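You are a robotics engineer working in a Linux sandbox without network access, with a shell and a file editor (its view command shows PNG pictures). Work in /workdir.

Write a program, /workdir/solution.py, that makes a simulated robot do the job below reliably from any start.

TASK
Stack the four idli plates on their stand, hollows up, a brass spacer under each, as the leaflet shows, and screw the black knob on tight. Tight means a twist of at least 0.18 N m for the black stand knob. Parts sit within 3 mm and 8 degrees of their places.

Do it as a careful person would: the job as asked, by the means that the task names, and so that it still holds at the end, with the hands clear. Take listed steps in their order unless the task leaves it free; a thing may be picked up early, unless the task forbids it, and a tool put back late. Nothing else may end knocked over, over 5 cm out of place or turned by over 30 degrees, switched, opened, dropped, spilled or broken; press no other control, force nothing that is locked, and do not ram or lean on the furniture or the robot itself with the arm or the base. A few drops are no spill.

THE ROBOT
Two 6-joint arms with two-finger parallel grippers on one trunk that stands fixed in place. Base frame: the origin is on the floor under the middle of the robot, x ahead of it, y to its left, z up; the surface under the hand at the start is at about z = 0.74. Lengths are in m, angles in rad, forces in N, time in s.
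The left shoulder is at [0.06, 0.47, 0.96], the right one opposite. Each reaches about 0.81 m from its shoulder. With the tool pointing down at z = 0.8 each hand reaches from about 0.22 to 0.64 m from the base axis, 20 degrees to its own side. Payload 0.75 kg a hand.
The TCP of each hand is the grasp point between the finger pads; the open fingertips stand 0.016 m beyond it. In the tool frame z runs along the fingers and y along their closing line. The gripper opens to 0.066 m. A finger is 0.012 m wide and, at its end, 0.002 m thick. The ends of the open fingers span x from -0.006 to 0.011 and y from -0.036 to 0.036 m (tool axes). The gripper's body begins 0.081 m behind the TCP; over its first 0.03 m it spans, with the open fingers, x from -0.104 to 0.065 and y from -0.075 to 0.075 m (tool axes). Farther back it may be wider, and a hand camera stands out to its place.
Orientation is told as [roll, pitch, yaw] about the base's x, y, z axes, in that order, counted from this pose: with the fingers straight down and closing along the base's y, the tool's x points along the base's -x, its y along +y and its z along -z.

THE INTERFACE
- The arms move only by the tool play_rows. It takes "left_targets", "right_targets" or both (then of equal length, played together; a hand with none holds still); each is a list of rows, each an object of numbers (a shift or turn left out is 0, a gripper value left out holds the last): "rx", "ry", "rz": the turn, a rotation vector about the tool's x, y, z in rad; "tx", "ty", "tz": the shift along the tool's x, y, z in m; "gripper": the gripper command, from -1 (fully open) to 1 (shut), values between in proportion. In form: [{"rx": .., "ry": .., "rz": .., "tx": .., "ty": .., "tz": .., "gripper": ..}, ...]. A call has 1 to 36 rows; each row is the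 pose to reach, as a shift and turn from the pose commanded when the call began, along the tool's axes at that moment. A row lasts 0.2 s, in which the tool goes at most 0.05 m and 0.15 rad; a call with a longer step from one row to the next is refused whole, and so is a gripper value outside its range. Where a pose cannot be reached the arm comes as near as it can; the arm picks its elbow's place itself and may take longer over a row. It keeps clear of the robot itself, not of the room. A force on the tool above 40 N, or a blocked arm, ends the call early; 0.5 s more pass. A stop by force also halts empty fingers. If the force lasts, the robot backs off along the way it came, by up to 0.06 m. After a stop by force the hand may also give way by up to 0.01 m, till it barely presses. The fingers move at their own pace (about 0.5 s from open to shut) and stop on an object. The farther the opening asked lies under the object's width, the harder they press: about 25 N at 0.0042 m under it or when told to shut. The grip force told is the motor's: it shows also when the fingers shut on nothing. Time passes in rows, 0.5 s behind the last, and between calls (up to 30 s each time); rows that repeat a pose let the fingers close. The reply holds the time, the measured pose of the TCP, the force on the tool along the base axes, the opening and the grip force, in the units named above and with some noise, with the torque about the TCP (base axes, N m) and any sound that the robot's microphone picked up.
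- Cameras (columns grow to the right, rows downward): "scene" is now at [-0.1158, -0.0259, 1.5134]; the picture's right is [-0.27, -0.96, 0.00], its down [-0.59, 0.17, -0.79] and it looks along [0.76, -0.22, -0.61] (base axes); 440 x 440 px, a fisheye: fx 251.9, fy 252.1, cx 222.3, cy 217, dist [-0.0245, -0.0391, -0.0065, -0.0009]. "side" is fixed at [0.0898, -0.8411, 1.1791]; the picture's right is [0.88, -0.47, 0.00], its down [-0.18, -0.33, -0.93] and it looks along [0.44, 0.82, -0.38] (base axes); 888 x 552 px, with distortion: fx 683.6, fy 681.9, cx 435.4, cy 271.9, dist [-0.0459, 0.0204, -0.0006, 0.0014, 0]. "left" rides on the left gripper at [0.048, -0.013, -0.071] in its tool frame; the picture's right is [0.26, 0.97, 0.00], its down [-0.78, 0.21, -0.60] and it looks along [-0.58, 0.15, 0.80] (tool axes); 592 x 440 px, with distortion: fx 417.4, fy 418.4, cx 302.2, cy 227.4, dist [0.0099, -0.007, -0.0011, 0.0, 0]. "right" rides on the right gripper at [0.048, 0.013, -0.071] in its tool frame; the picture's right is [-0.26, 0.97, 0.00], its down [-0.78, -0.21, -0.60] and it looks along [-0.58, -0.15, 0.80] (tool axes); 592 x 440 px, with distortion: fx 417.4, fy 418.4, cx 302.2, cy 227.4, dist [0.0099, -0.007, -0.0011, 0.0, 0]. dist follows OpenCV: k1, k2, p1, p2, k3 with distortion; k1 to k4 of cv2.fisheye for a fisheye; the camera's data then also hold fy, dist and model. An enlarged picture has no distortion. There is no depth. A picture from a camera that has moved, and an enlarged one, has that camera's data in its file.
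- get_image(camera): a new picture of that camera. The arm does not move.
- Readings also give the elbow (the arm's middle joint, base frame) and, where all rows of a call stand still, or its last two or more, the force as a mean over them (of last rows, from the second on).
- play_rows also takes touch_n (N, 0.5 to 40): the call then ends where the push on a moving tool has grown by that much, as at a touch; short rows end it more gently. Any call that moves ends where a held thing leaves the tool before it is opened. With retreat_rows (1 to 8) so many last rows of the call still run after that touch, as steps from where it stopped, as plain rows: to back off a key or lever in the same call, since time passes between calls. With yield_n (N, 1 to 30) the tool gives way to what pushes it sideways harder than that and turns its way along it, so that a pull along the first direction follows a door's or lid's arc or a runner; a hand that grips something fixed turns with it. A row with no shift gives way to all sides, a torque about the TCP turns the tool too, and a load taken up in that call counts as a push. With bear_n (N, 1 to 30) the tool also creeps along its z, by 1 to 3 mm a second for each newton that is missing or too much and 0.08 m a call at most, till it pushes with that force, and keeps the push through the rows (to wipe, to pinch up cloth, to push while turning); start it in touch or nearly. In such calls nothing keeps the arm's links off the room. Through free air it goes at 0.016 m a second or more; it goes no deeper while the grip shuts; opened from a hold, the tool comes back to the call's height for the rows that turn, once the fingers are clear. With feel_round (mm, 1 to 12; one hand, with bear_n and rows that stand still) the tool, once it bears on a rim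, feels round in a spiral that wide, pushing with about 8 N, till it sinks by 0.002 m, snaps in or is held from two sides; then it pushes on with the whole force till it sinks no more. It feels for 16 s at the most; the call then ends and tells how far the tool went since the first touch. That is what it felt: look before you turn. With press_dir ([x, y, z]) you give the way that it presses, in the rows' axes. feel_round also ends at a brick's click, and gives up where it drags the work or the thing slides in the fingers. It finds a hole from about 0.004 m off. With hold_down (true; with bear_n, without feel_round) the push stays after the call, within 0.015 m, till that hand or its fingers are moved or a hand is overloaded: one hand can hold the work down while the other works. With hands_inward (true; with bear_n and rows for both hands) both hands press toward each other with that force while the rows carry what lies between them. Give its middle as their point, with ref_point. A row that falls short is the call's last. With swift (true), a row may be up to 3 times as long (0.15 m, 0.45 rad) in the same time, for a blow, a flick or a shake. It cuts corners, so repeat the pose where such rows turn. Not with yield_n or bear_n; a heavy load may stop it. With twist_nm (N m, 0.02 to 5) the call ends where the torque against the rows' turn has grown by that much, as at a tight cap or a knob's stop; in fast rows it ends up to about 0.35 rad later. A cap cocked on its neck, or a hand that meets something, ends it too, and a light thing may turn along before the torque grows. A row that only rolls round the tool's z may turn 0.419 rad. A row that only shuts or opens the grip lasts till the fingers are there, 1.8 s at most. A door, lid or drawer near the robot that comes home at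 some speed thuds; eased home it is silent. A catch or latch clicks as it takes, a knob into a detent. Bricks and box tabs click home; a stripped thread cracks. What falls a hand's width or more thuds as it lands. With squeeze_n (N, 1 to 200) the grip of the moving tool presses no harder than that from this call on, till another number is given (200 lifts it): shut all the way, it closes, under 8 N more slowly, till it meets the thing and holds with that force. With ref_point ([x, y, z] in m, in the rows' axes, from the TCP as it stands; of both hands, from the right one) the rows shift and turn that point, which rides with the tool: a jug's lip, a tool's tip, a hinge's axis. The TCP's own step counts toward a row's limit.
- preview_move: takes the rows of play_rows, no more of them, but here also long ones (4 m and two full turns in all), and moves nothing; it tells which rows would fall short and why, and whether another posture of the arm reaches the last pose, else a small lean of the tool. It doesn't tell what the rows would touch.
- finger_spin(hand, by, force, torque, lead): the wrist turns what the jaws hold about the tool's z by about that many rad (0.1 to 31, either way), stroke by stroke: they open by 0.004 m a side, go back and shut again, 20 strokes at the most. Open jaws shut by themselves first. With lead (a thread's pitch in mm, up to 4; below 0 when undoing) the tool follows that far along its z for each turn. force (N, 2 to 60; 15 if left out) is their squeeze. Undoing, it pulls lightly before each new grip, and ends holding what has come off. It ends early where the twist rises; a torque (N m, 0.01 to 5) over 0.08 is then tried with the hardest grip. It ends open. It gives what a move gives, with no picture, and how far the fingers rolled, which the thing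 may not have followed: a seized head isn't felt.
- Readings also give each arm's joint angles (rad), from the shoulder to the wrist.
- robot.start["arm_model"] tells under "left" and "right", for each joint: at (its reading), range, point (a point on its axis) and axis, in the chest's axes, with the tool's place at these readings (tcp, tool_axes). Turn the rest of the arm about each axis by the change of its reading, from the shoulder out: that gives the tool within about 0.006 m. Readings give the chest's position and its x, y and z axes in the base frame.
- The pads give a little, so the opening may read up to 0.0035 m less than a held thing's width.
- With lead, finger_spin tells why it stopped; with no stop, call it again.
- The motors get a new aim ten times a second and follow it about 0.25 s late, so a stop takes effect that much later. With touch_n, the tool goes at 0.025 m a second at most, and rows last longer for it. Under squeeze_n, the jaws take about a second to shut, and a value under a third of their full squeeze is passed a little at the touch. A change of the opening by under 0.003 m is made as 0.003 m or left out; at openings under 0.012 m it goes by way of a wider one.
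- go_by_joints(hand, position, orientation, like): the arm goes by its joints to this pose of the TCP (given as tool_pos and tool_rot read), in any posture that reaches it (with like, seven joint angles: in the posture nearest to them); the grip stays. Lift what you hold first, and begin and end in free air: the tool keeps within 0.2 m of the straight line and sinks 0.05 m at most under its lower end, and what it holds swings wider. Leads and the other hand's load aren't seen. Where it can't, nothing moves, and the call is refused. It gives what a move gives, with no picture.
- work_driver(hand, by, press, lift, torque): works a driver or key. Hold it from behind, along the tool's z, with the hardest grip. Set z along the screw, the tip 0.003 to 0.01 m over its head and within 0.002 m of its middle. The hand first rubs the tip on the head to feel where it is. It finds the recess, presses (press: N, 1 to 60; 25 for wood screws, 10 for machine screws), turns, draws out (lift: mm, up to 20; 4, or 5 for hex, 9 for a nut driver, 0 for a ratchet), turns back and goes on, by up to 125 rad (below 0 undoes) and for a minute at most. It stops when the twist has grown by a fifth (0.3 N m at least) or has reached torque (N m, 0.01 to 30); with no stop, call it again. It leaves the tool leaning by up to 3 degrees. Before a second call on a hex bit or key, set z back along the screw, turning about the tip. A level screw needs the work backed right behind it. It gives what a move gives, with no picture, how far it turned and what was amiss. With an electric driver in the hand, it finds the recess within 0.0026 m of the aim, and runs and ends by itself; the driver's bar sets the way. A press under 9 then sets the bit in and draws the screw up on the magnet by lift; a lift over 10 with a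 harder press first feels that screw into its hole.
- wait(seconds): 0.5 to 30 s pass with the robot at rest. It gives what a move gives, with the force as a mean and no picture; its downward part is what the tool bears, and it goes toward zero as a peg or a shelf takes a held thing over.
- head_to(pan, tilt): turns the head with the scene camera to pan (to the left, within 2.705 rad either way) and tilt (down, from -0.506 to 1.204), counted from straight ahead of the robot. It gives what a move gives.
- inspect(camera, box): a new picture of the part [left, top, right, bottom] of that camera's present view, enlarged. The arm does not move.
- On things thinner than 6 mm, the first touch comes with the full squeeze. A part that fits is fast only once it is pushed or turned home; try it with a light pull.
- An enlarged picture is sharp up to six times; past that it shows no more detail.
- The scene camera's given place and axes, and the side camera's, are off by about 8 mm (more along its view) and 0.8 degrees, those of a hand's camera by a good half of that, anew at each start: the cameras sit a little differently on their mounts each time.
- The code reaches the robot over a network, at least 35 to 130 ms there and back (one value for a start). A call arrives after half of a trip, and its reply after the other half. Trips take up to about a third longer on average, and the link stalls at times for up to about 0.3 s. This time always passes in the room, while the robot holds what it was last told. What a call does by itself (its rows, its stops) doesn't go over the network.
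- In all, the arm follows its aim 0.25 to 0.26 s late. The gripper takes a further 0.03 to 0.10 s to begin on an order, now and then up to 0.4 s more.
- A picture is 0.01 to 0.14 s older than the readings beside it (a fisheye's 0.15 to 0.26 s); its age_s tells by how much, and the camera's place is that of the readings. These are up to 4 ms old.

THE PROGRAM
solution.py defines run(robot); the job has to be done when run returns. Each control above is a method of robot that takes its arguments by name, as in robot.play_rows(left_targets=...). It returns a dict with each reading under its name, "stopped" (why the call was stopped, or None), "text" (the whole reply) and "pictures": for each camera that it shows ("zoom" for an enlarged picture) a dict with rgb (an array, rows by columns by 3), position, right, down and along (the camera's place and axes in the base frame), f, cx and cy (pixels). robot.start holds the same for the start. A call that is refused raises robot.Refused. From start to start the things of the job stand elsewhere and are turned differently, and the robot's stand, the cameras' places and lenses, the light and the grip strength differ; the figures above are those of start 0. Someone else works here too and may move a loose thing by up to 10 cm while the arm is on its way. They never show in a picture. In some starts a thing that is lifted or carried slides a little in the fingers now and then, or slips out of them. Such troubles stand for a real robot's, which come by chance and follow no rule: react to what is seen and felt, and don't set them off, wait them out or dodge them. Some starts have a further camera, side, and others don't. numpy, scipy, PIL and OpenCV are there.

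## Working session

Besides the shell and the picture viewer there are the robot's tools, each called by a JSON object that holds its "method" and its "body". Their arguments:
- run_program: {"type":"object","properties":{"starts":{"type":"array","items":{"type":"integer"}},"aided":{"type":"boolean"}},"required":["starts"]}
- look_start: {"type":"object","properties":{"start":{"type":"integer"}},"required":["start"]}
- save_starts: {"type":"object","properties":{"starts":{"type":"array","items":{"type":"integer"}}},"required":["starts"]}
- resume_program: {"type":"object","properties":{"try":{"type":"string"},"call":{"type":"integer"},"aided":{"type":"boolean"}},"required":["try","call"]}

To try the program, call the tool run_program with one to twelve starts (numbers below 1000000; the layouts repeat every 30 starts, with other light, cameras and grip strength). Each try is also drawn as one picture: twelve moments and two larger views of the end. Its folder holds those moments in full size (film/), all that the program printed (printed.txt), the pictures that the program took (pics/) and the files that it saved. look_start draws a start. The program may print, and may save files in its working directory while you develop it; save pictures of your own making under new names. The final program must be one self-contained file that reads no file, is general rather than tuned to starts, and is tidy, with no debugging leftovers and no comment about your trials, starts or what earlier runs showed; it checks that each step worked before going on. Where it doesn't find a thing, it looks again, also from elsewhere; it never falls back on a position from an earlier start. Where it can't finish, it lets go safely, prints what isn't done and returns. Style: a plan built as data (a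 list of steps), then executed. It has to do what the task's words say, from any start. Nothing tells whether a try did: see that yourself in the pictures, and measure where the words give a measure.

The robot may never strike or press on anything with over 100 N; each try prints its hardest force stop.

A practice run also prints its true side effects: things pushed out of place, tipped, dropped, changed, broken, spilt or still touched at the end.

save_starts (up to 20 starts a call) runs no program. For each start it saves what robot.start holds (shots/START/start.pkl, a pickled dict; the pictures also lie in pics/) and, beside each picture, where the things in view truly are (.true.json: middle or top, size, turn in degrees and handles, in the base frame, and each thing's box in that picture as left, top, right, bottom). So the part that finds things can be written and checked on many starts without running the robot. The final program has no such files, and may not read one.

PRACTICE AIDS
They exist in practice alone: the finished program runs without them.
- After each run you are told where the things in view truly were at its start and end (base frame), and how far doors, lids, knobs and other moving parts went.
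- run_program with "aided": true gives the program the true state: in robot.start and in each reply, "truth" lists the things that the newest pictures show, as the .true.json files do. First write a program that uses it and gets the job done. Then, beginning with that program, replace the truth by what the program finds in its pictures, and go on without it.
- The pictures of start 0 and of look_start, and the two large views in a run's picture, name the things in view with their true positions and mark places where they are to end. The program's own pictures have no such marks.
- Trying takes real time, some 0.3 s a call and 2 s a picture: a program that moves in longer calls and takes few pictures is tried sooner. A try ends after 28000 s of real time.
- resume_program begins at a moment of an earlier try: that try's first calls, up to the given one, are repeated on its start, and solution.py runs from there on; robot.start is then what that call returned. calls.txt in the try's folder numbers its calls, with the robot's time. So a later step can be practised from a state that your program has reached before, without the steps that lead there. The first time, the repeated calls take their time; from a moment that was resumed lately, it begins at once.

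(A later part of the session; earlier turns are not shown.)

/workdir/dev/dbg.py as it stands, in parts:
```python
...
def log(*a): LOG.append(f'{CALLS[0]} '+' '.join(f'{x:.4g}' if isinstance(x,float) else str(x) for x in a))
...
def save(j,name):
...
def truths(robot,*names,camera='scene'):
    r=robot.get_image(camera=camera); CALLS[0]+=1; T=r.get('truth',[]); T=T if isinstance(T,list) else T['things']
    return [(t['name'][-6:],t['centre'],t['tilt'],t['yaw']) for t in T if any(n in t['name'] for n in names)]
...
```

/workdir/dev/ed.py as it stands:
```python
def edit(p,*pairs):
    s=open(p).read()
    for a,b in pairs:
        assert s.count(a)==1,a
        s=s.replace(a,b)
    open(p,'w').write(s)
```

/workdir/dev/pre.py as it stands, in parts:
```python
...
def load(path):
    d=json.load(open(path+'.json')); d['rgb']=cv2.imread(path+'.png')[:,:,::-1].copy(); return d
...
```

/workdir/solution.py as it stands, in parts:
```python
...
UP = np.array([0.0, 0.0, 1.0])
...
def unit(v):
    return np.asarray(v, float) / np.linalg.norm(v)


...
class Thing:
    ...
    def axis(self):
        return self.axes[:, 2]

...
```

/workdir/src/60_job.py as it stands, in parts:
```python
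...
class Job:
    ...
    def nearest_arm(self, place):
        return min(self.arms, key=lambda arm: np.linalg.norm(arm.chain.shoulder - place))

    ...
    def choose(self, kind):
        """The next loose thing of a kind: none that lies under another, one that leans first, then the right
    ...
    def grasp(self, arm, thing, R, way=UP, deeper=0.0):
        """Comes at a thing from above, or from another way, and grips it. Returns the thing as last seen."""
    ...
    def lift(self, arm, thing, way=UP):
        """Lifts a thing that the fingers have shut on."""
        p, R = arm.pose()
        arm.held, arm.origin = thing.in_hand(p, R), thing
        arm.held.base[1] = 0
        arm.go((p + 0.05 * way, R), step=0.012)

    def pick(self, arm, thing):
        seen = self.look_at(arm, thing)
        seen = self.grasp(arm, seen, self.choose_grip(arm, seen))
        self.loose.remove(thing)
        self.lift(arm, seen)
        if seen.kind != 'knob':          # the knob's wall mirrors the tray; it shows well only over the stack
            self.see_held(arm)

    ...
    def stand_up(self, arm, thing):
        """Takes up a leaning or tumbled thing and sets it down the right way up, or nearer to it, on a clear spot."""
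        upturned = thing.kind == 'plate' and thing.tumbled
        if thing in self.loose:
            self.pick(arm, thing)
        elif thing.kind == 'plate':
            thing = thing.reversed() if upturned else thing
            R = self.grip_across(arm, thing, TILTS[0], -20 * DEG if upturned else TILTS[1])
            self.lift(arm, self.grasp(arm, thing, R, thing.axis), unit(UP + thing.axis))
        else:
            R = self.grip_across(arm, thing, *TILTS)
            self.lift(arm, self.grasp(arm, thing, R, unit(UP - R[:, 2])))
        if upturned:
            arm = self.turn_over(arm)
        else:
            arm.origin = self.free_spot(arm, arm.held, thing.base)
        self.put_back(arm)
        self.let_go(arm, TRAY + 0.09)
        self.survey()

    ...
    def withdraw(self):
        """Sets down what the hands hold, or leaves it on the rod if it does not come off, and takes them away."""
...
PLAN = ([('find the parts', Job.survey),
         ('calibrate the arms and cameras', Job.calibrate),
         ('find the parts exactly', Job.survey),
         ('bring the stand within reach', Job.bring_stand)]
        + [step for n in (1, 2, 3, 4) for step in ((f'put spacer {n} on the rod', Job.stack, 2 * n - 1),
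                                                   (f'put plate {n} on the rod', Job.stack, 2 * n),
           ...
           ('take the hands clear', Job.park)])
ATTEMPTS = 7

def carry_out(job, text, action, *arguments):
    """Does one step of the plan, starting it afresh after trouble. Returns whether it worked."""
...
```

{"method": "run_program", "body": {"starts": [20,21,22,23,24,25,26,27,28,29], "aided": false}}

```text
start 20: the program ran to its end; ended at 636 s after 562 calls; force stops 0; side effects: none; picture: runs/075_start20/film.png
truly, at the start (base frame, m): idli stand foot middle [0.43, 0.073, 0.83], turned -98.0 degrees; brass spacer middle [0.357, 0.304, 0.751], turned -91.0 degrees; idli plate middle [0.398, 0.441, 0.755], turned -91.0 degrees; brass spacer middle [0.345, -0.125, 0.751], turned -90.0 degrees; idli plate middle [0.384, -0.262, 0.755], turned -65.0 degrees; brass spacer middle [0.417, 0.304, 0.751], turned -91.0 degrees; idli plate middle [0.574, 0.467, 0.755], turned 178.0 degrees; brass spacer middle [0.405, -0.125, 0.751], turned -90.0 degrees; idli plate middle [0.558, -0.19, 0.755], turned -15.0 degrees; black stand knob middle [0.525, -0.318, 0.758], turned -90.0 degrees; orange drying tray middle [0.47, -0.22, 0.746], turned -90.0 degrees; green drying tray middle [0.483, 0.398, 0.746], turned -91.0 degrees
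truly, at the end (base frame, m): idli stand foot middle [0.321, -0.008, 0.83], turned 113.0 degrees; brass spacer middle [0.321, -0.008, 0.839], turned 135.0 degrees; idli plate middle [0.321, -0.008, 0.858], turned -38.0 degrees; brass spacer middle [0.321, -0.008, 0.763], turned 169.0 degrees; idli plate middle [0.321, -0.008, 0.782], turned -157.0 degrees; brass spacer middle [0.321, -0.008, 0.877], turned 129.0 degrees; idli plate middle [0.321, -0.008, 0.896], turned 21.0 degrees; brass spacer middle [0.321, -0.007, 0.801], turned 159.0 degrees; idli plate middle [0.321, -0.008, 0.82], turned -97.0 degrees; black stand knob middle [0.321, -0.008, 0.922], turned -134.0 degrees; green drying tray middle [0.483, 0.398, 0.746], turned -91.0 degrees; orange drying tray middle [0.47, -0.22, 0.746], turned -90.0 degrees; yellow napkin middle [0.661, -0.509, 0.746], its own corners [[0.587, -0.508, 0.741], [0.484, -0.604, 0.742], [0.671, -0.447, 0.742], [0.855, -0.443, 0.749]], 54% lying open
The knob is tight: the wrist read 0.40 N m.
Done.

start 21: the program ran to its end; ended at 667 s after 601 calls; force stops 0; side effects: none; picture: runs/075_start21/film.png
truly, at the start (base frame, m): idli stand foot middle [0.447, -0.007, 0.83], turned -140.0 degrees; brass spacer middle [0.391, 0.177, 0.751], turned -91.0 degrees; idli plate middle [0.432, 0.313, 0.755], turned -91.0 degrees; brass spacer middle [0.389, -0.233, 0.751], turned -86.0 degrees; idli plate middle [0.437, -0.367, 0.755], turned -61.0 degrees; brass spacer middle [0.451, 0.176, 0.751], turned -91.0 degrees; idli plate middle [0.605, 0.239, 0.755], turned -41.0 degrees; brass spacer middle [0.449, -0.229, 0.751], turned -86.0 degrees; idli plate middle [0.606, -0.284, 0.755], turned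 -11.0 degrees; black stand knob middle [0.581, -0.414, 0.758], turned -86.0 degrees; green drying tray middle [0.518, 0.27, 0.746], turned -91.0 degrees; orange drying tray middle [0.52, -0.32, 0.746], turned -86.0 degrees
truly, at the end (base frame, m): idli stand foot middle [0.371, -0.046, 0.83], turned 104.0 degrees; brass spacer middle [0.37, -0.046, 0.839], turned 174.0 degrees; idli plate middle [0.37, -0.046, 0.858], turned 140.0 degrees; brass spacer middle [0.37, -0.045, 0.763], turned -143.0 degrees; idli plate middle [0.37, -0.045, 0.782], turned -99.0 degrees; brass spacer middle [0.37, -0.046, 0.877], turned 95.0 degrees; idli plate middle [0.37, -0.046, 0.896], turned -160.0 degrees; brass spacer middle [0.37, -0.046, 0.801], turned -153.0 degrees; idli plate middle [0.37, -0.046, 0.82], turned -39.0 degrees; black stand knob middle [0.371, -0.046, 0.922], turned -93.0 degrees; orange drying tray middle [0.52, -0.32, 0.746], turned -86.0 degrees; green drying tray middle [0.518, 0.27, 0.746], turned -91.0 degrees
Trouble in the step "put spacer 4 on the rod": the spacer is not before the fingers
The knob is tight: the wrist read 0.37 N m.
Done.

start 22: the program ran to its end; ended at 604 s after 531 calls; force stops 0; side effects: none; picture: runs/075_start22/film.png
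truly, at the start (base frame, m): idli stand foot middle [0.443, 0.031, 0.83], turned -112.0 degrees; brass spacer middle [0.321, 0.195, 0.751], turned -90.0 degrees; idli plate middle [0.36, 0.332, 0.755], turned -90.0 degrees; brass spacer middle [0.343, -0.16, 0.751], turned -89.0 degrees; idli plate middle [0.385, -0.296, 0.755], turned -64.0 degrees; brass spacer middle [0.381, 0.195, 0.751], turned -90.0 degrees; idli plate middle [0.534, 0.26, 0.755], turned -40.0 degrees; brass spacer middle [0.403, -0.158, 0.751], turned -89.0 degrees; idli plate middle [0.557, -0.221, 0.755], turned -14.0 degrees; black stand knob middle [0.528, -0.373, 0.758], turned -162.0 degrees; orange drying tray middle [0.47, -0.252, 0.746], turned -89.0 degrees; green drying tray middle [0.446, 0.29, 0.746], turned -90.0 degrees
truly, at the end (base frame, m): idli stand foot middle [0.341, -0.028, 0.83], turned -177.0 degrees; brass spacer middle [0.34, -0.028, 0.839], turned -129.0 degrees; idli plate middle [0.341, -0.029, 0.858], turned -169.0 degrees; brass spacer middle [0.341, -0.028, 0.763], turned -103.0 degrees; idli plate middle [0.341, -0.029, 0.782], turned -49.0 degrees; brass spacer middle [0.341, -0.029, 0.877], turned -135.0 degrees; idli plate middle [0.341, -0.028, 0.896], turned -110.0 degrees; brass spacer middle [0.342, -0.028, 0.801], turned -98.0 degrees; idli plate middle [0.341, -0.028, 0.82], turned 11.0 degrees; black stand knob middle [0.341, -0.028, 0.922], turned -110.0 degrees; green drying tray middle [0.446, 0.29, 0.746], turned -90.0 degrees; orange drying tray middle [0.47, -0.252, 0.746], turned -89.0 degrees
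The knob is tight: the wrist read 0.40 N m.
Done.

start 23: the program ran to its end; ended at 716 s after 614 calls; force stops 0; side effects: none; picture: runs/075_start23/film.png
truly, at the start (base frame, m): idli stand foot middle [0.54, 0.039, 0.83], turned -133.0 degrees; brass spacer middle [0.328, 0.249, 0.751], turned -92.0 degrees; idli plate middle [0.371, 0.385, 0.755], turned -92.0 degrees; brass spacer middle [0.357, -0.178, 0.751], turned -74.0 degrees; idli plate middle [0.384, -0.312, 0.755], turned -65.0 degrees; brass spacer middle [0.388, 0.247, 0.751], turned -92.0 degrees; idli plate middle [0.543, 0.308, 0.755], turned -42.0 degrees; brass spacer middle [0.405, -0.175, 0.751], turned -90.0 degrees; idli plate middle [0.558, -0.24, 0.755], turned -15.0 degrees; black stand knob middle [0.539, -0.379, 0.758], turned -163.0 degrees; green drying tray middle [0.456, 0.34, 0.746], turned -92.0 degrees; orange drying tray middle [0.47, -0.27, 0.746], turned -90.0 degrees
truly, at the end (base frame, m): idli stand foot middle [0.342, -0.032, 0.83], turned -22.0 degrees; brass spacer middle [0.343, -0.032, 0.839], turned 49.0 degrees; idli plate middle [0.343, -0.032, 0.858], turned -125.0 degrees; brass spacer middle [0.342, -0.033, 0.763], turned 99.0 degrees; idli plate middle [0.343, -0.033, 0.782], turned 116.0 degrees; brass spacer middle [0.343, -0.032, 0.877], turned 31.0 degrees; idli plate middle [0.343, -0.032, 0.896], turned 54.0 degrees; brass spacer middle [0.343, -0.032, 0.801], turned 65.0 degrees; idli plate middle [0.342, -0.032, 0.82], turned 176.0 degrees; black stand knob middle [0.342, -0.032, 0.922], turned 61.0 degrees; green drying tray middle [0.456, 0.34, 0.746], turned -92.0 degrees; orange drying tray middle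 [0.47, -0.27, 0.746], turned -90.0 degrees
Trouble in the step "bring the stand within reach": the stand has been moved
The knob is tight: the wrist read 0.39 N m.
Done.

start 24: the program ran to its end; ended at 645 s after 559 calls; force stops 0; side effects: none; picture: runs/075_start24/film.png
truly, at the start (base frame, m): idli stand foot middle [0.548, 0.133, 0.83], turned 96.0 degrees; brass spacer middle [0.38, 0.3, 0.751], turned -91.0 degrees; idli plate middle [0.421, 0.437, 0.755], turned -91.0 degrees; brass spacer middle [0.398, -0.109, 0.751], turned -91.0 degrees; idli plate middle [0.434, -0.247, 0.755], turned -66.0 degrees; brass spacer middle [0.439, 0.299, 0.751], turned -91.0 degrees; idli plate middle [0.615, 0.429, 0.756], turned -80.0 degrees; brass spacer middle [0.472, -0.112, 0.751], turned -72.0 degrees; idli plate middle [0.609, -0.179, 0.755], turned -16.0 degrees; black stand knob middle [0.574, -0.306, 0.758], turned -91.0 degrees; green drying tray middle [0.506, 0.393, 0.746], turned -91.0 degrees; orange drying tray middle [0.521, -0.207, 0.746], turned -91.0 degrees
truly, at the end (base frame, m): idli stand foot middle [0.39, 0.028, 0.83], turned -132.0 degrees; brass spacer middle [0.389, 0.028, 0.839], turned 58.0 degrees; idli plate middle [0.389, 0.028, 0.858], turned 0.0 degrees; brass spacer middle [0.39, 0.028, 0.763], turned 72.0 degrees; idli plate middle [0.39, 0.028, 0.782], turned 121.0 degrees; brass spacer middle [0.389, 0.028, 0.877], turned 53.0 degrees; idli plate middle [0.389, 0.028, 0.896], turned 60.0 degrees; brass spacer middle [0.39, 0.028, 0.801], turned 75.0 degrees; idli plate middle [0.389, 0.028, 0.82], turned -179.0 degrees; black stand knob middle [0.39, 0.028, 0.922], turned 147.0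 degrees; green drying tray middle [0.506, 0.393, 0.746], turned -91.0 degrees; orange drying tray middle [0.521, -0.207, 0.746], turned -91.0 degrees
The knob is tight: the wrist read 0.38 N m.
Done.

start 25: the program ran to its end; ended at 629 s after 559 calls; force stops 0; side effects: none; picture: runs/075_start25/film.png
truly, at the start (base frame, m): idli stand foot middle [0.533, 0.085, 0.83], turned -46.0 degrees; brass spacer middle [0.381, 0.303, 0.751], turned -98.0 degrees; idli plate middle [0.438, 0.434, 0.755], turned -98.0 degrees; brass spacer middle [0.397, -0.114, 0.751], turned -91.0 degrees; idli plate middle [0.435, -0.252, 0.755], turned -66.0 degrees; brass spacer middle [0.44, 0.295, 0.751], turned -98.0 degrees; idli plate middle [0.6, 0.339, 0.755], turned -48.0 degrees; brass spacer middle [0.457, -0.115, 0.751], turned -91.0 degrees; idli plate middle [0.61, -0.181, 0.755], turned -16.0 degrees; black stand knob middle [0.58, -0.327, 0.758], turned -105.0 degrees; orange drying tray middle [0.521, -0.21, 0.746], turned -91.0 degrees; green drying tray middle [0.517, 0.381, 0.746], turned -98.0 degrees
truly, at the end (base frame, m): idli stand foot middle [0.386, 0.018, 0.83], turned -104.0 degrees; brass spacer middle [0.386, 0.017, 0.839], turned -133.0 degrees; idli plate middle [0.386, 0.017, 0.858], turned -180.0 degrees; brass spacer middle [0.386, 0.018, 0.763], turned -167.0 degrees; idli plate middle [0.385, 0.018, 0.782], turned -59.0 degrees; brass spacer middle [0.385, 0.017, 0.877], turned -144.0 degrees; idli plate middle [0.386, 0.017, 0.896], turned -120.0 degrees; brass spacer middle [0.386, 0.017, 0.801], turned -154.0 degrees; idli plate middle [0.385, 0.017, 0.82], turned 1.0 degrees; black stand knob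 middle [0.386, 0.018, 0.922], turned -54.0 degrees; green drying tray middle [0.517, 0.381, 0.746], turned -98.0 degrees; orange drying tray middle [0.521, -0.21, 0.746], turned -91.0 degrees
The knob is tight: the wrist read 0.38 N m.
Done.

start 26: the program ran to its end; ended at 642 s after 543 calls; force stops 0; side effects: none; picture: runs/075_start26/film.png
truly, at the start (base frame, m): idli stand foot middle [0.481, -0.026, 0.83], turned 8.0 degrees; brass spacer middle [0.331, 0.187, 0.751], turned -87.0 degrees; idli plate middle [0.364, 0.326, 0.755], turned -87.0 degrees; brass spacer middle [0.343, -0.183, 0.751], turned 85.0 degrees; idli plate middle [0.373, -0.321, 0.755], turned -64.0 degrees; brass spacer middle [0.391, 0.19, 0.751], turned -87.0 degrees; idli plate middle [0.541, 0.262, 0.755], turned -37.0 degrees; brass spacer middle [0.391, -0.183, 0.751], turned -89.0 degrees; idli plate middle [0.545, -0.245, 0.755], turned -14.0 degrees; black stand knob middle [0.515, -0.374, 0.758], turned -89.0 degrees; green drying tray middle [0.452, 0.288, 0.746], turned -87.0 degrees; orange drying tray middle [0.458, -0.277, 0.746], turned -89.0 degrees
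truly, at the end (base frame, m): idli stand foot middle [0.35, -0.04, 0.83], turned -76.0 degrees; brass spacer middle [0.35, -0.04, 0.839], turned -165.0 degrees; idli plate middle [0.35, -0.041, 0.858], turned 172.0 degrees; brass spacer middle [0.35, -0.04, 0.763], turned 49.0 degrees; idli plate middle [0.351, -0.04, 0.782], turned -68.0 degrees; brass spacer middle [0.35, -0.04, 0.877], turned -169.0 degrees; idli plate middle [0.35, -0.04, 0.896], turned -128.0 degrees; brass spacer middle [0.351, -0.04, 0.801], turned -139.0 degrees; idli plate middle [0.351, -0.041, 0.82], turned -9.0 degrees; black stand knob middle [0.35, -0.04, 0.922], turned -67.0 degrees; green drying tray middle [0.452, 0.288, 0.746], turned -87.0 degrees; orange drying tray middle [0.458, -0.277, 0.746], turned -89.0 degrees; yellow napkin middle [0.661, -0.56, 0.746], its own corners [[0.586, -0.558, 0.741], [0.484, -0.654, 0.742], [0.671, -0.498, 0.742], [0.855, -0.493, 0.749]], 54% lying open
The knob is tight: the wrist read 0.39 N m.
Done.

start 27: the program ran to its end; ended at 696 s after 577 calls; force stops 0; side effects: none; picture: runs/075_start27/film.png
truly, at the start (base frame, m): idli stand foot middle [0.468, 0.094, 0.83], turned -25.0 degrees; brass spacer middle [0.28, 0.264, 0.751], turned -92.0 degrees; idli plate middle [0.323, 0.399, 0.755], turned -92.0 degrees; brass spacer middle [0.3, -0.16, 0.751], turned 5.0 degrees; idli plate middle [0.334, -0.312, 0.755], turned -65.0 degrees; brass spacer middle [0.34, 0.262, 0.751], turned -92.0 degrees; idli plate middle [0.495, 0.322, 0.755], turned -42.0 degrees; brass spacer middle [0.355, -0.175, 0.751], turned -90.0 degrees; idli plate middle [0.508, -0.24, 0.755], turned -15.0 degrees; black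 stand knob middle [0.486, -0.422, 0.754], turned -155.0 degrees; green drying tray middle [0.408, 0.355, 0.746], turned -92.0 degrees; orange drying tray middle [0.42, -0.27, 0.746], turned -90.0 degrees; idli stand leaflet middle [0.728, 0.051, 0.873], turned -88.0 degrees
truly, at the end (base frame, m): idli stand foot middle [0.357, -0.026, 0.83], turned 88.0 degrees; brass spacer middle [0.357, -0.025, 0.839], turned 55.0 degrees; idli plate middle [0.357, -0.025, 0.858], turned -125.0 degrees; brass spacer middle [0.356, -0.026, 0.763], turned 140.0 degrees; idli plate middle [0.356, -0.026, 0.782], turned 114.0 degrees; brass spacer middle [0.357, -0.025, 0.877], turned 48.0 degrees; idli plate middle [0.357, -0.025, 0.896], turned 54.0 degrees; brass spacer middle [0.356, -0.025, 0.801], turned 74.0 degrees; idli plate middle [0.356, -0.026, 0.82], turned 174.0 degrees; black stand knob middle [0.357, -0.026, 0.922], turned 74.0 degrees; green drying tray middle [0.408, 0.355, 0.746], turned -92.0 degrees; orange drying tray middle [0.42, -0.27, 0.746], turned -90.0 degrees; yellow napkin middle [0.611, -0.559, 0.746], its own corners [[0.537, -0.558, 0.741], [0.434, -0.654, 0.742], [0.621, -0.497, 0.742], [0.805, -0.493, 0.749]], 54% lying open
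Trouble in the step "put plate 2 on the rod": stopped in row 5 (right hand): the held thing left the tool; the commanded pose is now the measured one
The knob is tight: the wrist read 0.40 N m.
Done.

start 28: the program ran to its end; ended at 895 s after 811 calls; force stops 0; side effects: none; picture: runs/075_start28/film.png
truly, at the start (base frame, m): idli stand foot middle [0.461, -0.036, 0.83], turned -159.0 degrees; brass spacer middle [0.288, 0.139, 0.751], turned -90.0 degrees; idli plate middle [0.326, 0.276, 0.755], turned -90.0 degrees; brass spacer middle [0.295, -0.275, 0.751], turned -90.0 degrees; idli plate middle [0.334, -0.412, 0.755], turned -65.0 degrees; brass spacer middle [0.348, 0.139, 0.751], turned -90.0 degrees; idli plate middle [0.501, 0.204, 0.755], turned -40.0 degrees; brass spacer middle [0.355, -0.275, 0.751], turned -90.0 degrees; idli plate middle [0.508, -0.34, 0.755], turned -15.0 degrees; black stand knob middle [0.476, -0.535, 0.754], turned 75.0 degrees; green drying tray middle [0.413, 0.234, 0.746], turned -90.0 degrees; orange drying tray middle [0.42, -0.37, 0.746], turned -90.0 degrees
truly, at the end (base frame, m): idli stand foot middle [0.324, -0.016, 0.83], turned -169.0 degrees; brass spacer middle [0.324, -0.016, 0.839], turned -66.0 degrees; idli plate middle [0.324, -0.017, 0.858], turned -94.0 degrees; brass spacer middle [0.324, -0.016, 0.763], turned -19.0 degrees; idli plate middle [0.324, -0.017, 0.782], turned 27.0 degrees; brass spacer middle [0.324, -0.017, 0.877], turned -73.0 degrees; idli plate middle [0.324, -0.016, 0.896], turned -34.0 degrees; brass spacer middle [0.324, -0.017, 0.801], turned -19.0 degrees; idli plate middle [0.325, -0.016, 0.82], turned -34.0 degrees; black stand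 knob middle [0.324, -0.016, 0.922], turned -160.0 degrees; orange drying tray middle [0.42, -0.37, 0.746], turned -90.0 degrees; green drying tray middle [0.413, 0.233, 0.746], turned -90.0 degrees; yellow napkin middle [0.611, -0.66, 0.746], its own corners [[0.536, -0.658, 0.741], [0.434, -0.754, 0.742], [0.621, -0.598, 0.742], [0.805, -0.593, 0.749]], 54% lying open
Trouble in the step "put spacer 1 on the rod": the stand has been moved
Trouble in the step "put spacer 2 on the rod": stopped in row 5 (right hand): the held thing left the tool; the commanded pose is now the measured one
Trouble in the step "put spacer 2 on the rod": the spacer is not before the fingers
Trouble in the step "put plate 3 on the rod": stopped in row 5 (left hand): the held thing left the tool; the commanded pose is now the measured one
Trouble in the step "put plate 4 on the rod": stopped in row 10 (left hand): the held thing left the tool; the commanded pose is now the measured one
The knob is tight: the wrist read 0.36 N m.
Done.

start 29: the program ran to its end; ended at 867 s after 755 calls; force stops 0; side effects: none; picture: runs/075_start29/film.png
truly, at the start (base frame, m): idli stand foot middle [0.474, -0.07, 0.83], turned -21.0 degrees; brass spacer middle [0.336, 0.135, 0.751], turned -91.0 degrees; idli plate middle [0.378, 0.271, 0.755], turned -91.0 degrees; brass spacer middle [0.346, -0.265, 0.751], turned -92.0 degrees; idli plate middle [0.379, -0.404, 0.755], turned -67.0 degrees; brass spacer middle [0.396, 0.134, 0.751], turned -91.0 degrees; idli plate middle [0.551, 0.196, 0.755], turned -41.0 degrees; brass spacer middle [0.406, -0.268, 0.751], turned -92.0 degrees; idli plate middle [0.556, -0.339, 0.755], turned -17.0 degrees; black stand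 knob middle [0.524, -0.568, 0.754], turned -29.0 degrees; orange drying tray middle [0.467, -0.365, 0.746], turned -92.0 degrees; green drying tray middle [0.463, 0.228, 0.746], turned -91.0 degrees
truly, at the end (base frame, m): idli stand foot middle [0.368, -0.042, 0.83], turned 153.0 degrees; brass spacer middle [0.368, -0.041, 0.839], turned 113.0 degrees; idli plate middle [0.368, -0.041, 0.858], turned 82.0 degrees; brass spacer middle [0.368, -0.042, 0.763], turned 157.0 degrees; idli plate middle [0.368, -0.041, 0.782], turned -157.0 degrees; brass spacer middle [0.368, -0.042, 0.877], turned 96.0 degrees; idli plate middle [0.368, -0.042, 0.896], turned 143.0 degrees; brass spacer middle [0.367, -0.042, 0.801], turned 162.0 degrees; idli plate middle [0.368, -0.042, 0.82], turned 143.0 degrees; black stand knob middle [0.368, -0.042, 0.922], turned 21.0 degrees; orange drying tray middle [0.467, -0.365, 0.746], turned -92.0 degrees; green drying tray middle [0.463, 0.228, 0.746], turned -91.0 degrees
Trouble in the step "set the knob on the rod": the knob does not stand where it seemed to
Trouble in the step "set the knob on the rod": the fingers do not get to the knob
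Trouble in the step "set the knob on the rod": the fingers do not get to the knob
Trouble in the step "set the knob on the rod": the knob does not stand where it seemed to
The knob is tight: the wrist read 0.38 N m.
Done.
```

View /workdir/runs/075_start29/film.png

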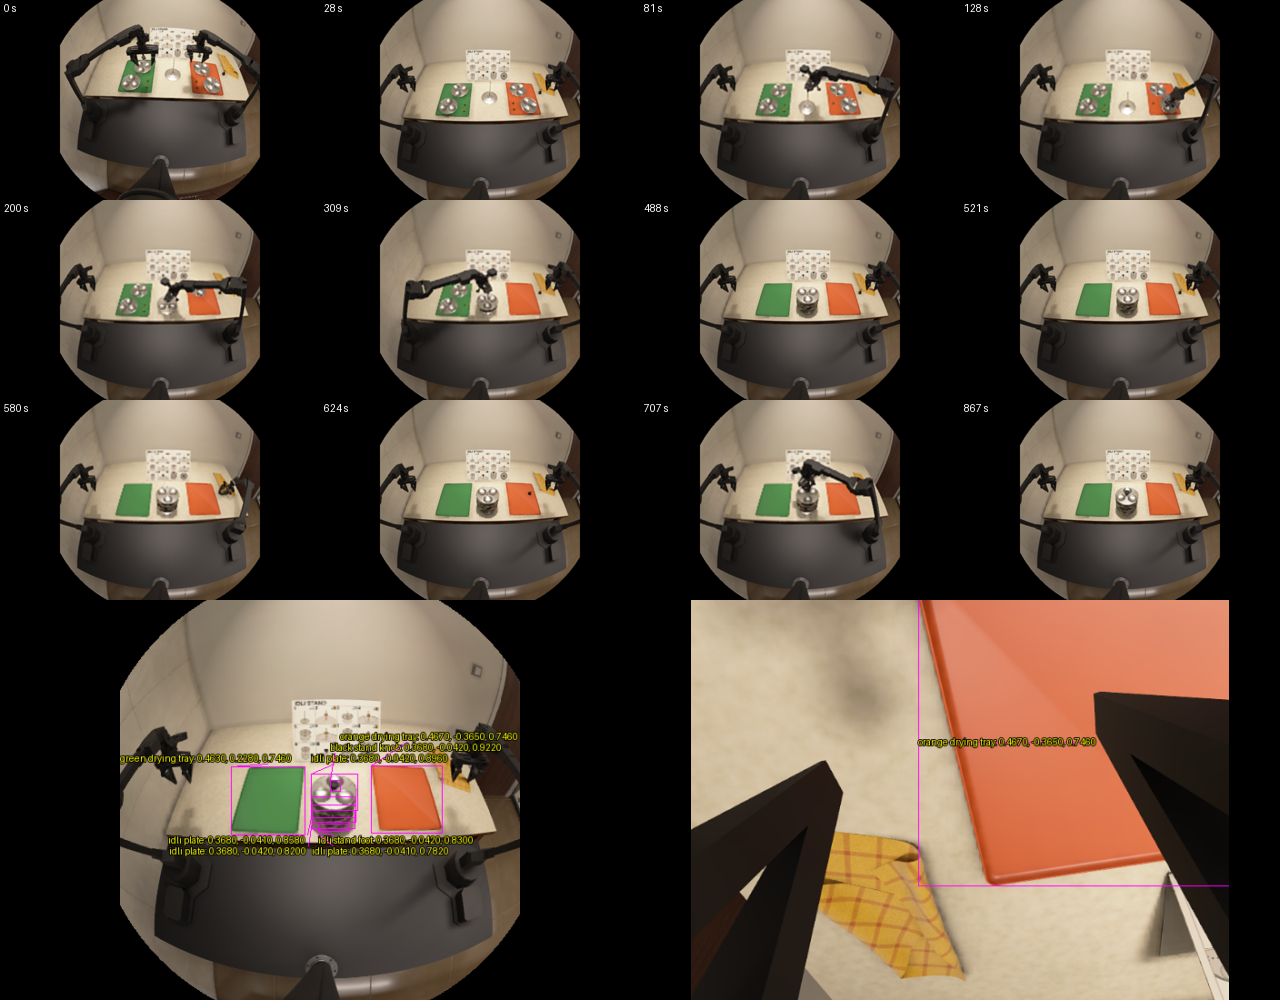

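```bash
cd /workdir; python3 - <<'E'
from PIL import Image, ImageDraw
import glob,os
W=Image.new('RGB',(5*300,2*225))
for i,s in enumerate(range(20,30)):
    fs=sorted(glob.glob(f'runs/075_start{s}/pics/*.png'),key=lambda f:int(os.path.basename(f).split('_')[0]))
    im=Image.open(fs[-2]).convert('RGB').resize((300,225)); ImageDraw.Draw(im).text((5,5),str(s),fill=(255,0,0)); W.paste(im,((i%5)*300,(i//5)*225))
W.save('/tmp/m.png')
E
cmp solution.py runs/075_start29/solution.py && echo same
```

```text
same
```

View /tmp/m.png

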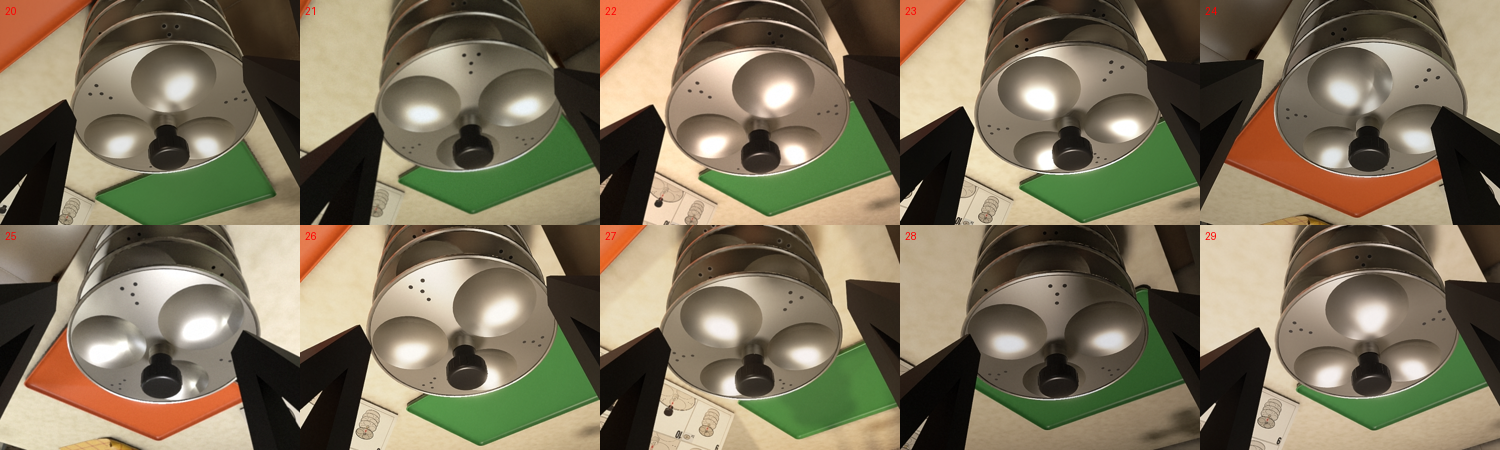

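```bash
cd /workdir; awk '$2>=478 && $2<=650 && $4!="inspect" && $4!="get_image"{printf "%s:%s:%s ", $1,$2,substr($4,1,4)}' runs/075_start29/calls.txt | cut -c1-2500; echo; python3 - <<'E'
from PIL import Image, ImageDraw
import glob,os,json,numpy as np
fs=sorted(glob.glob('runs/075_start29/pics/*.json'),key=lambda f:int(os.path.basename(f).split('_')[0]))
sel=[]
for f in fs:
    d=json.load(open(f))
    if 'position' not in d: continue
    p=np.array(d['position']); a=np.array(d['along']); t=p+a*(0.755-p[2])/a[2]
    if p[2]<1.05 and np.linalg.norm(t[:2]-[0.524,-0.568])<0.09: sel.append((f,p,t))
print([(os.path.basename(f)[:3],t[:2].round(3).tolist()) for f,p,t in sel])
W=Image.new('RGB',(5*300,3*225))
for i,(f,p,t) in enumerate(sel[-15:]):
    im=Image.open(f[:-5]+'.png').convert('RGB').resize((300,225)); ImageDraw.Draw(im).text((5,5),os.path.basename(f),fill=(255,0,0)); W.paste(im,((i%5)*300,(i//5)*225))
W.save('/tmp/m.png')
E
```

```text
442:481.5:play 444:483.3:play 446:485.9:play 447:486.7:play 448:487.9:head 461:492.9:play 469:499.6:play 471:502.3:play 473:508.6:play 475:511.2:play 476:512.0:play 477:513.3:play 478:515.0:play 479:518.2:play 480:519.2:play 481:520.4:head 494:525.3:play 502:532.1:play 504:534.8:play 506:541.4:play 508:542.5:play 509:543.8:play 510:545.4:play 511:548.5:play 512:549.3:play 513:550.4:head 526:555.4:play 534:562.1:play 536:564.8:play 538:573.8:play 540:575.0:play 541:575.8:play 542:577.3:play 543:578.1:play 544:578.9:play 545:579.8:play 546:581.3:play 547:583.0:play 548:591.0:play 549:592.2:play 550:593.0:play 551:594.5:play 552:595.7:play 553:597.2:play 554:602.7:play 555:603.8:head 563:608.0:play 565:610.3:play 567:612.9:play 569:617.1:play 571:619.0:play 573:622.0:play 574:622.8:play 575:623.9:head 588:629.0:play 596:635.3:play 598:637.9:play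 600:644.4:play 602:645.5:play 603:646.4:play 604:647.6:play 605:648.5:play 606:649.9:play 

[('487', [0.515, -0.554]), ('489', [0.514, -0.555]), ('514', [0.523, -0.565]), ('516', [0.523, -0.563]), ('548', [0.519, -0.565]), ('550', [0.521, -0.564]), ('581', [0.519, -0.563]), ('583', [0.519, -0.564]), ('585', [0.521, -0.584])]
```

View /tmp/m.png

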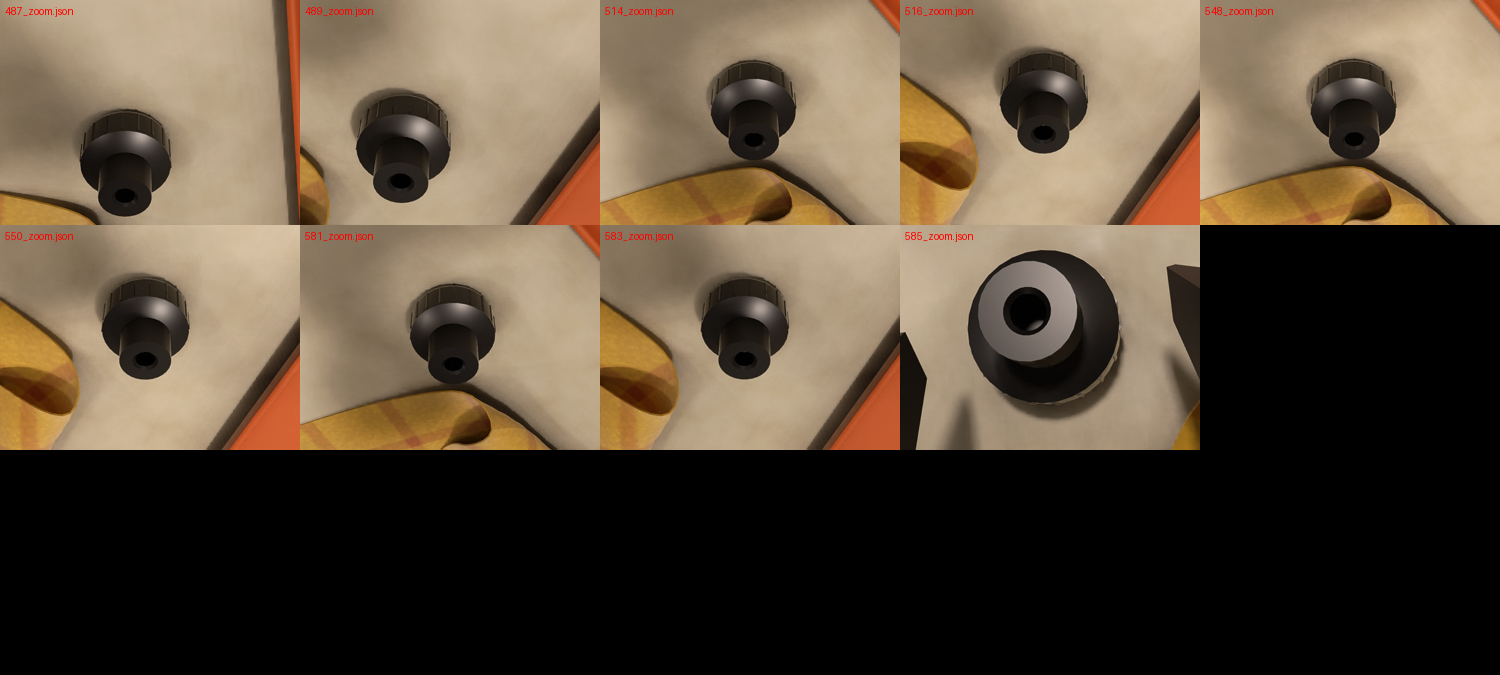

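```bash
cd /workdir; cp solution.py /tmp/solution_075.py; python3 - <<'E'
import sys; sys.path.insert(0,'dev')
from ed import edit
edit('src/60_job.py',
('''            self.lift(arm, self.grasp(arm, thing, R, unit(UP - R[:, 2])))
''','''            off_table = 0.0055 * max(-thing.axis[2], 0) * (thing.kind == 'knob')      # a knob on its head is gripped higher
            self.lift(arm, self.grasp(arm, thing, R, unit(UP - R[:, 2]), off_table))
'''),
("ATTEMPTS = 7","ATTEMPTS = 10"))
E
cat > dev/s13.py <<'E'
@guarded
def run(robot):
    j=Job(robot)
    for step in PLAN[:3]: carry_out(j,*step)
    def take(j):
        t=j.choose('knob'); arm=j.nearest_arm(t.base); j.pick(arm,t); log('PICKED'); j.withdraw()
    j.bring_stand=lambda: None; j.take_stock=lambda: None; j.stagger=lambda: None
    carry_out(j,'take the knob',take); log('END',truths(robot,'knob'))
E
dev/build.sh dev/s13.py
```

```text
(no output)
```

{"method": "run_program", "body": {"starts": [59,89,119,149,179], "aided": true}}

```text
start 59: the program ran to its end; ended at 510 s after 996 calls; force stops 0; side effects: none; picture: runs/076_start59/film.png
truly, at the start (base frame, m): idli stand foot middle [0.474, -0.07, 0.83], turned -22.0 degrees; brass spacer middle [0.336, 0.135, 0.751], turned -91.0 degrees; idli plate middle [0.378, 0.271, 0.755], turned -91.0 degrees; brass spacer middle [0.346, -0.265, 0.751], turned -92.0 degrees; idli plate middle [0.379, -0.404, 0.755], turned -67.0 degrees; brass spacer middle [0.396, 0.134, 0.751], turned -91.0 degrees; idli plate middle [0.551, 0.196, 0.755], turned -41.0 degrees; brass spacer middle [0.405, -0.268, 0.751], turned -92.0 degrees; idli plate middle [0.556, -0.339, 0.755], turned -17.0 degrees; black stand knob middle [0.523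, -0.568, 0.754], turned -29.0 degrees; green drying tray middle [0.463, 0.227, 0.746], turned -91.0 degrees; orange drying tray middle [0.467, -0.365, 0.746], turned -92.0 degrees
truly, at the end (base frame, m): idli stand foot middle [0.474, -0.07, 0.83], turned -22.0 degrees; brass spacer middle [0.336, 0.135, 0.751], turned -91.0 degrees; idli plate middle [0.378, 0.271, 0.755], turned -91.0 degrees; brass spacer middle [0.346, -0.266, 0.751], turned -92.0 degrees; idli plate middle [0.38, -0.404, 0.755], turned -67.0 degrees; brass spacer middle [0.396, 0.134, 0.751], turned -91.0 degrees; idli plate middle [0.551, 0.196, 0.755], turned -41.0 degrees; brass spacer middle [0.406, -0.268, 0.751], turned -92.0 degrees; idli plate middle [0.557, -0.339, 0.755], turned -17.0 degrees; black stand knob middle [0.588, -0.477, 0.758], turned 36.0 degrees; orange drying tray middle [0.467, -0.366, 0.746], turned -92.0 degrees; green drying tray middle [0.463, 0.227, 0.746], turned -91.0 degrees
Trouble in the step "take the knob": the knob does not stand where it seemed to
Trouble in the step "take the knob": the knob does not stand where it seemed to
Trouble in the step "take the knob": no loose knob is to be seen
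Trouble in the step "take the knob": no loose knob is to be seen
Trouble in the step "take the knob": no loose knob is to be seen
Trouble in the step "take the knob": no loose knob is to be seen
Trouble in the step "take the knob": no loose knob is to be seen
Trouble in the step "take the knob": no loose knob is to be seen
Trouble in the step "take the knob": no loose knob is to be seen
Trouble in the step "take the knob": no loose knob is to be seen

start 89: the program ran to its end; ended at 347 s after 532 calls; force stops 0; side effects: none; picture: runs/076_start89/film.png
truly, at the start (base frame, m): idli stand foot middle [0.474, -0.07, 0.83], turned -22.0 degrees; brass spacer middle [0.336, 0.135, 0.751], turned -91.0 degrees; idli plate middle [0.378, 0.271, 0.755], turned -91.0 degrees; brass spacer middle [0.346, -0.265, 0.751], turned -92.0 degrees; idli plate middle [0.379, -0.404, 0.755], turned -67.0 degrees; brass spacer middle [0.396, 0.134, 0.751], turned -91.0 degrees; idli plate middle [0.551, 0.196, 0.755], turned -41.0 degrees; brass spacer middle [0.405, -0.268, 0.751], turned -92.0 degrees; idli plate middle [0.556, -0.339, 0.755], turned -17.0 degrees; black stand knob middle [0.523, -0.568, 0.754], turned -29.0 degrees; orange drying tray middle [0.467, -0.365, 0.746], turned -92.0 degrees; green drying tray middle [0.463, 0.227, 0.746], turned -91.0 degrees
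truly, at the end (base frame, m): idli stand foot middle [0.474, -0.07, 0.83], turned -22.0 degrees; brass spacer middle [0.336, 0.135, 0.751], turned -91.0 degrees; idli plate middle [0.378, 0.271, 0.755], turned -91.0 degrees; brass spacer middle [0.346, -0.265, 0.751], turned -92.0 degrees; idli plate middle [0.379, -0.404, 0.755], turned -67.0 degrees; brass spacer middle [0.396, 0.134, 0.751], turned -91.0 degrees; idli plate middle [0.551, 0.196, 0.755], turned -41.0 degrees; brass spacer middle [0.405, -0.268, 0.751], turned -92.0 degrees; idli plate middle [0.556, -0.339, 0.755], turned -17.0 degrees; black stand knob middle [0.445, -0.57, 0.754], turned 137.0 degrees; orange drying tray middle [0.467, -0.365, 0.746], turned -92.0 degrees; green drying tray middle [0.463, 0.227, 0.746], turned -91.0 degrees
Trouble in the step "take the knob": the knob does not stand where it seemed to
Trouble in the step "take the knob": no loose knob is to be seen
Trouble in the step "take the knob": the knob does not stand where it seemed to
Trouble in the step "take the knob": the knob does not stand where it seemed to

start 119: the program ran to its end; ended at 289 s after 385 calls; force stops 0; side effects: none; picture: runs/076_start119/film.png
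truly, at the start (base frame, m): idli stand foot middle [0.474, -0.07, 0.83], turned -22.0 degrees; brass spacer middle [0.336, 0.135, 0.751], turned -91.0 degrees; idli plate middle [0.378, 0.271, 0.755], turned -91.0 degrees; brass spacer middle [0.346, -0.265, 0.751], turned -92.0 degrees; idli plate middle [0.379, -0.404, 0.755], turned -67.0 degrees; brass spacer middle [0.396, 0.134, 0.751], turned -91.0 degrees; idli plate middle [0.551, 0.196, 0.755], turned -41.0 degrees; brass spacer middle [0.405, -0.268, 0.751], turned -92.0 degrees; idli plate middle [0.556, -0.339, 0.755], turned -17.0 degrees; black stand knob middle [0.523, -0.568, 0.754], turned -29.0 degrees; orange drying tray middle [0.467, -0.365, 0.746], turned -92.0 degrees; green drying tray middle [0.463, 0.227, 0.746], turned -91.0 degrees
truly, at the end (base frame, m): idli stand foot middle [0.474, -0.07, 0.83], turned -22.0 degrees; brass spacer middle [0.336, 0.135, 0.751], turned -91.0 degrees; idli plate middle [0.378, 0.271, 0.755], turned -91.0 degrees; brass spacer middle [0.346, -0.265, 0.751], turned -92.0 degrees; idli plate middle [0.379, -0.404, 0.755], turned -67.0 degrees; brass spacer middle [0.396, 0.134, 0.751], turned -91.0 degrees; idli plate middle [0.551, 0.196, 0.755], turned -41.0 degrees; brass spacer middle [0.405, -0.268, 0.751], turned -92.0 degrees; idli plate middle [0.556, -0.339, 0.755], turned -17.0 degrees; black stand knob middle [0.391, -0.559, 0.754], turned 77.0 degrees; orange drying tray middle [0.467, -0.365, 0.746], turned -92.0 degrees; green drying tray middle [0.463, 0.227, 0.746], turned -91.0 degrees
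Trouble in the step "take the knob": the knob does not stand where it seemed to
Trouble in the step "take the knob": no loose knob is to be seen
Trouble in the step "take the knob": the knob is not before the fingers

start 149: the program ran to its end; ended at 268 s after 340 calls; force stops 0; side effects: none; picture: runs/076_start149/film.png
truly, at the start (base frame, m): idli stand foot middle [0.474, -0.07, 0.83], turned -21.0 degrees; brass spacer middle [0.336, 0.135, 0.751], turned -91.0 degrees; idli plate middle [0.378, 0.271, 0.755], turned -91.0 degrees; brass spacer middle [0.346, -0.265, 0.751], turned -92.0 degrees; idli plate middle [0.379, -0.404, 0.755], turned -67.0 degrees; brass spacer middle [0.396, 0.134, 0.751], turned -91.0 degrees; idli plate middle [0.551, 0.196, 0.755], turned -41.0 degrees; brass spacer middle [0.406, -0.268, 0.751], turned -92.0 degrees; idli plate middle [0.556, -0.339, 0.755], turned -17.0 degrees; black stand knob middle [0.524, -0.568, 0.754], turned -29.0 degrees; green drying tray middle [0.463, 0.228, 0.746], turned -91.0 degrees; orange drying tray middle [0.467, -0.365, 0.746], turned -92.0 degrees
truly, at the end (base frame, m): idli stand foot middle [0.474, -0.07, 0.83], turned -21.0 degrees; brass spacer middle [0.336, 0.135, 0.751], turned -91.0 degrees; idli plate middle [0.378, 0.271, 0.755], turned -91.0 degrees; brass spacer middle [0.346, -0.265, 0.751], turned -92.0 degrees; idli plate middle [0.379, -0.403, 0.755], turned -67.0 degrees; brass spacer middle [0.396, 0.134, 0.751], turned -91.0 degrees; idli plate middle [0.551, 0.196, 0.755], turned -41.0 degrees; brass spacer middle [0.405, -0.267, 0.751], turned -92.0 degrees; idli plate middle [0.556, -0.339, 0.755], turned -17.0 degrees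; black stand knob middle [0.299, -0.109, 0.754], turned -98.0 degrees; orange drying tray middle [0.467, -0.365, 0.746], turned -92.0 degrees; green drying tray middle [0.463, 0.228, 0.746], turned -91.0 degrees
Trouble in the step "take the knob": the knob does not stand where it seemed to
Trouble in the step "take the knob": no loose knob is to be seen

start 179: the program ran to its end; ended at 240 s after 319 calls; force stops 0; side effects: none; picture: runs/076_start179/film.png
truly, at the start (base frame, m): idli stand foot middle [0.474, -0.07, 0.83], turned -21.0 degrees; brass spacer middle [0.336, 0.135, 0.751], turned -91.0 degrees; idli plate middle [0.378, 0.271, 0.755], turned -91.0 degrees; brass spacer middle [0.346, -0.265, 0.751], turned -92.0 degrees; idli plate middle [0.379, -0.404, 0.755], turned -67.0 degrees; brass spacer middle [0.396, 0.134, 0.751], turned -91.0 degrees; idli plate middle [0.551, 0.196, 0.755], turned -41.0 degrees; brass spacer middle [0.406, -0.268, 0.751], turned -92.0 degrees; idli plate middle [0.556, -0.339, 0.755], turned -17.0 degrees; black stand knob middle [0.524, -0.568, 0.754], turned -29.0 degrees; orange drying tray middle [0.467, -0.365, 0.746], turned -92.0 degrees; green drying tray middle [0.463, 0.228, 0.746], turned -91.0 degrees
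truly, at the end (base frame, m): idli stand foot middle [0.474, -0.07, 0.83], turned -21.0 degrees; brass spacer middle [0.336, 0.135, 0.751], turned -91.0 degrees; idli plate middle [0.378, 0.271, 0.755], turned -91.0 degrees; brass spacer middle [0.346, -0.265, 0.751], turned -92.0 degrees; idli plate middle [0.379, -0.404, 0.755], turned -67.0 degrees; brass spacer middle [0.396, 0.134, 0.751], turned -91.0 degrees; idli plate middle [0.551, 0.196, 0.755], turned -41.0 degrees; brass spacer middle [0.406, -0.268, 0.751], turned -92.0 degrees; idli plate middle [0.556, -0.339, 0.755], turned -17.0 degrees; black stand knob middle [0.308, 0.04, 0.754], turned 112.0 degrees; orange drying tray middle [0.467, -0.365, 0.746], turned -92.0 degrees; green drying tray middle [0.463, 0.228, 0.746], turned -91.0 degrees
Trouble in the step "take the knob": no loose knob is to be seen
```

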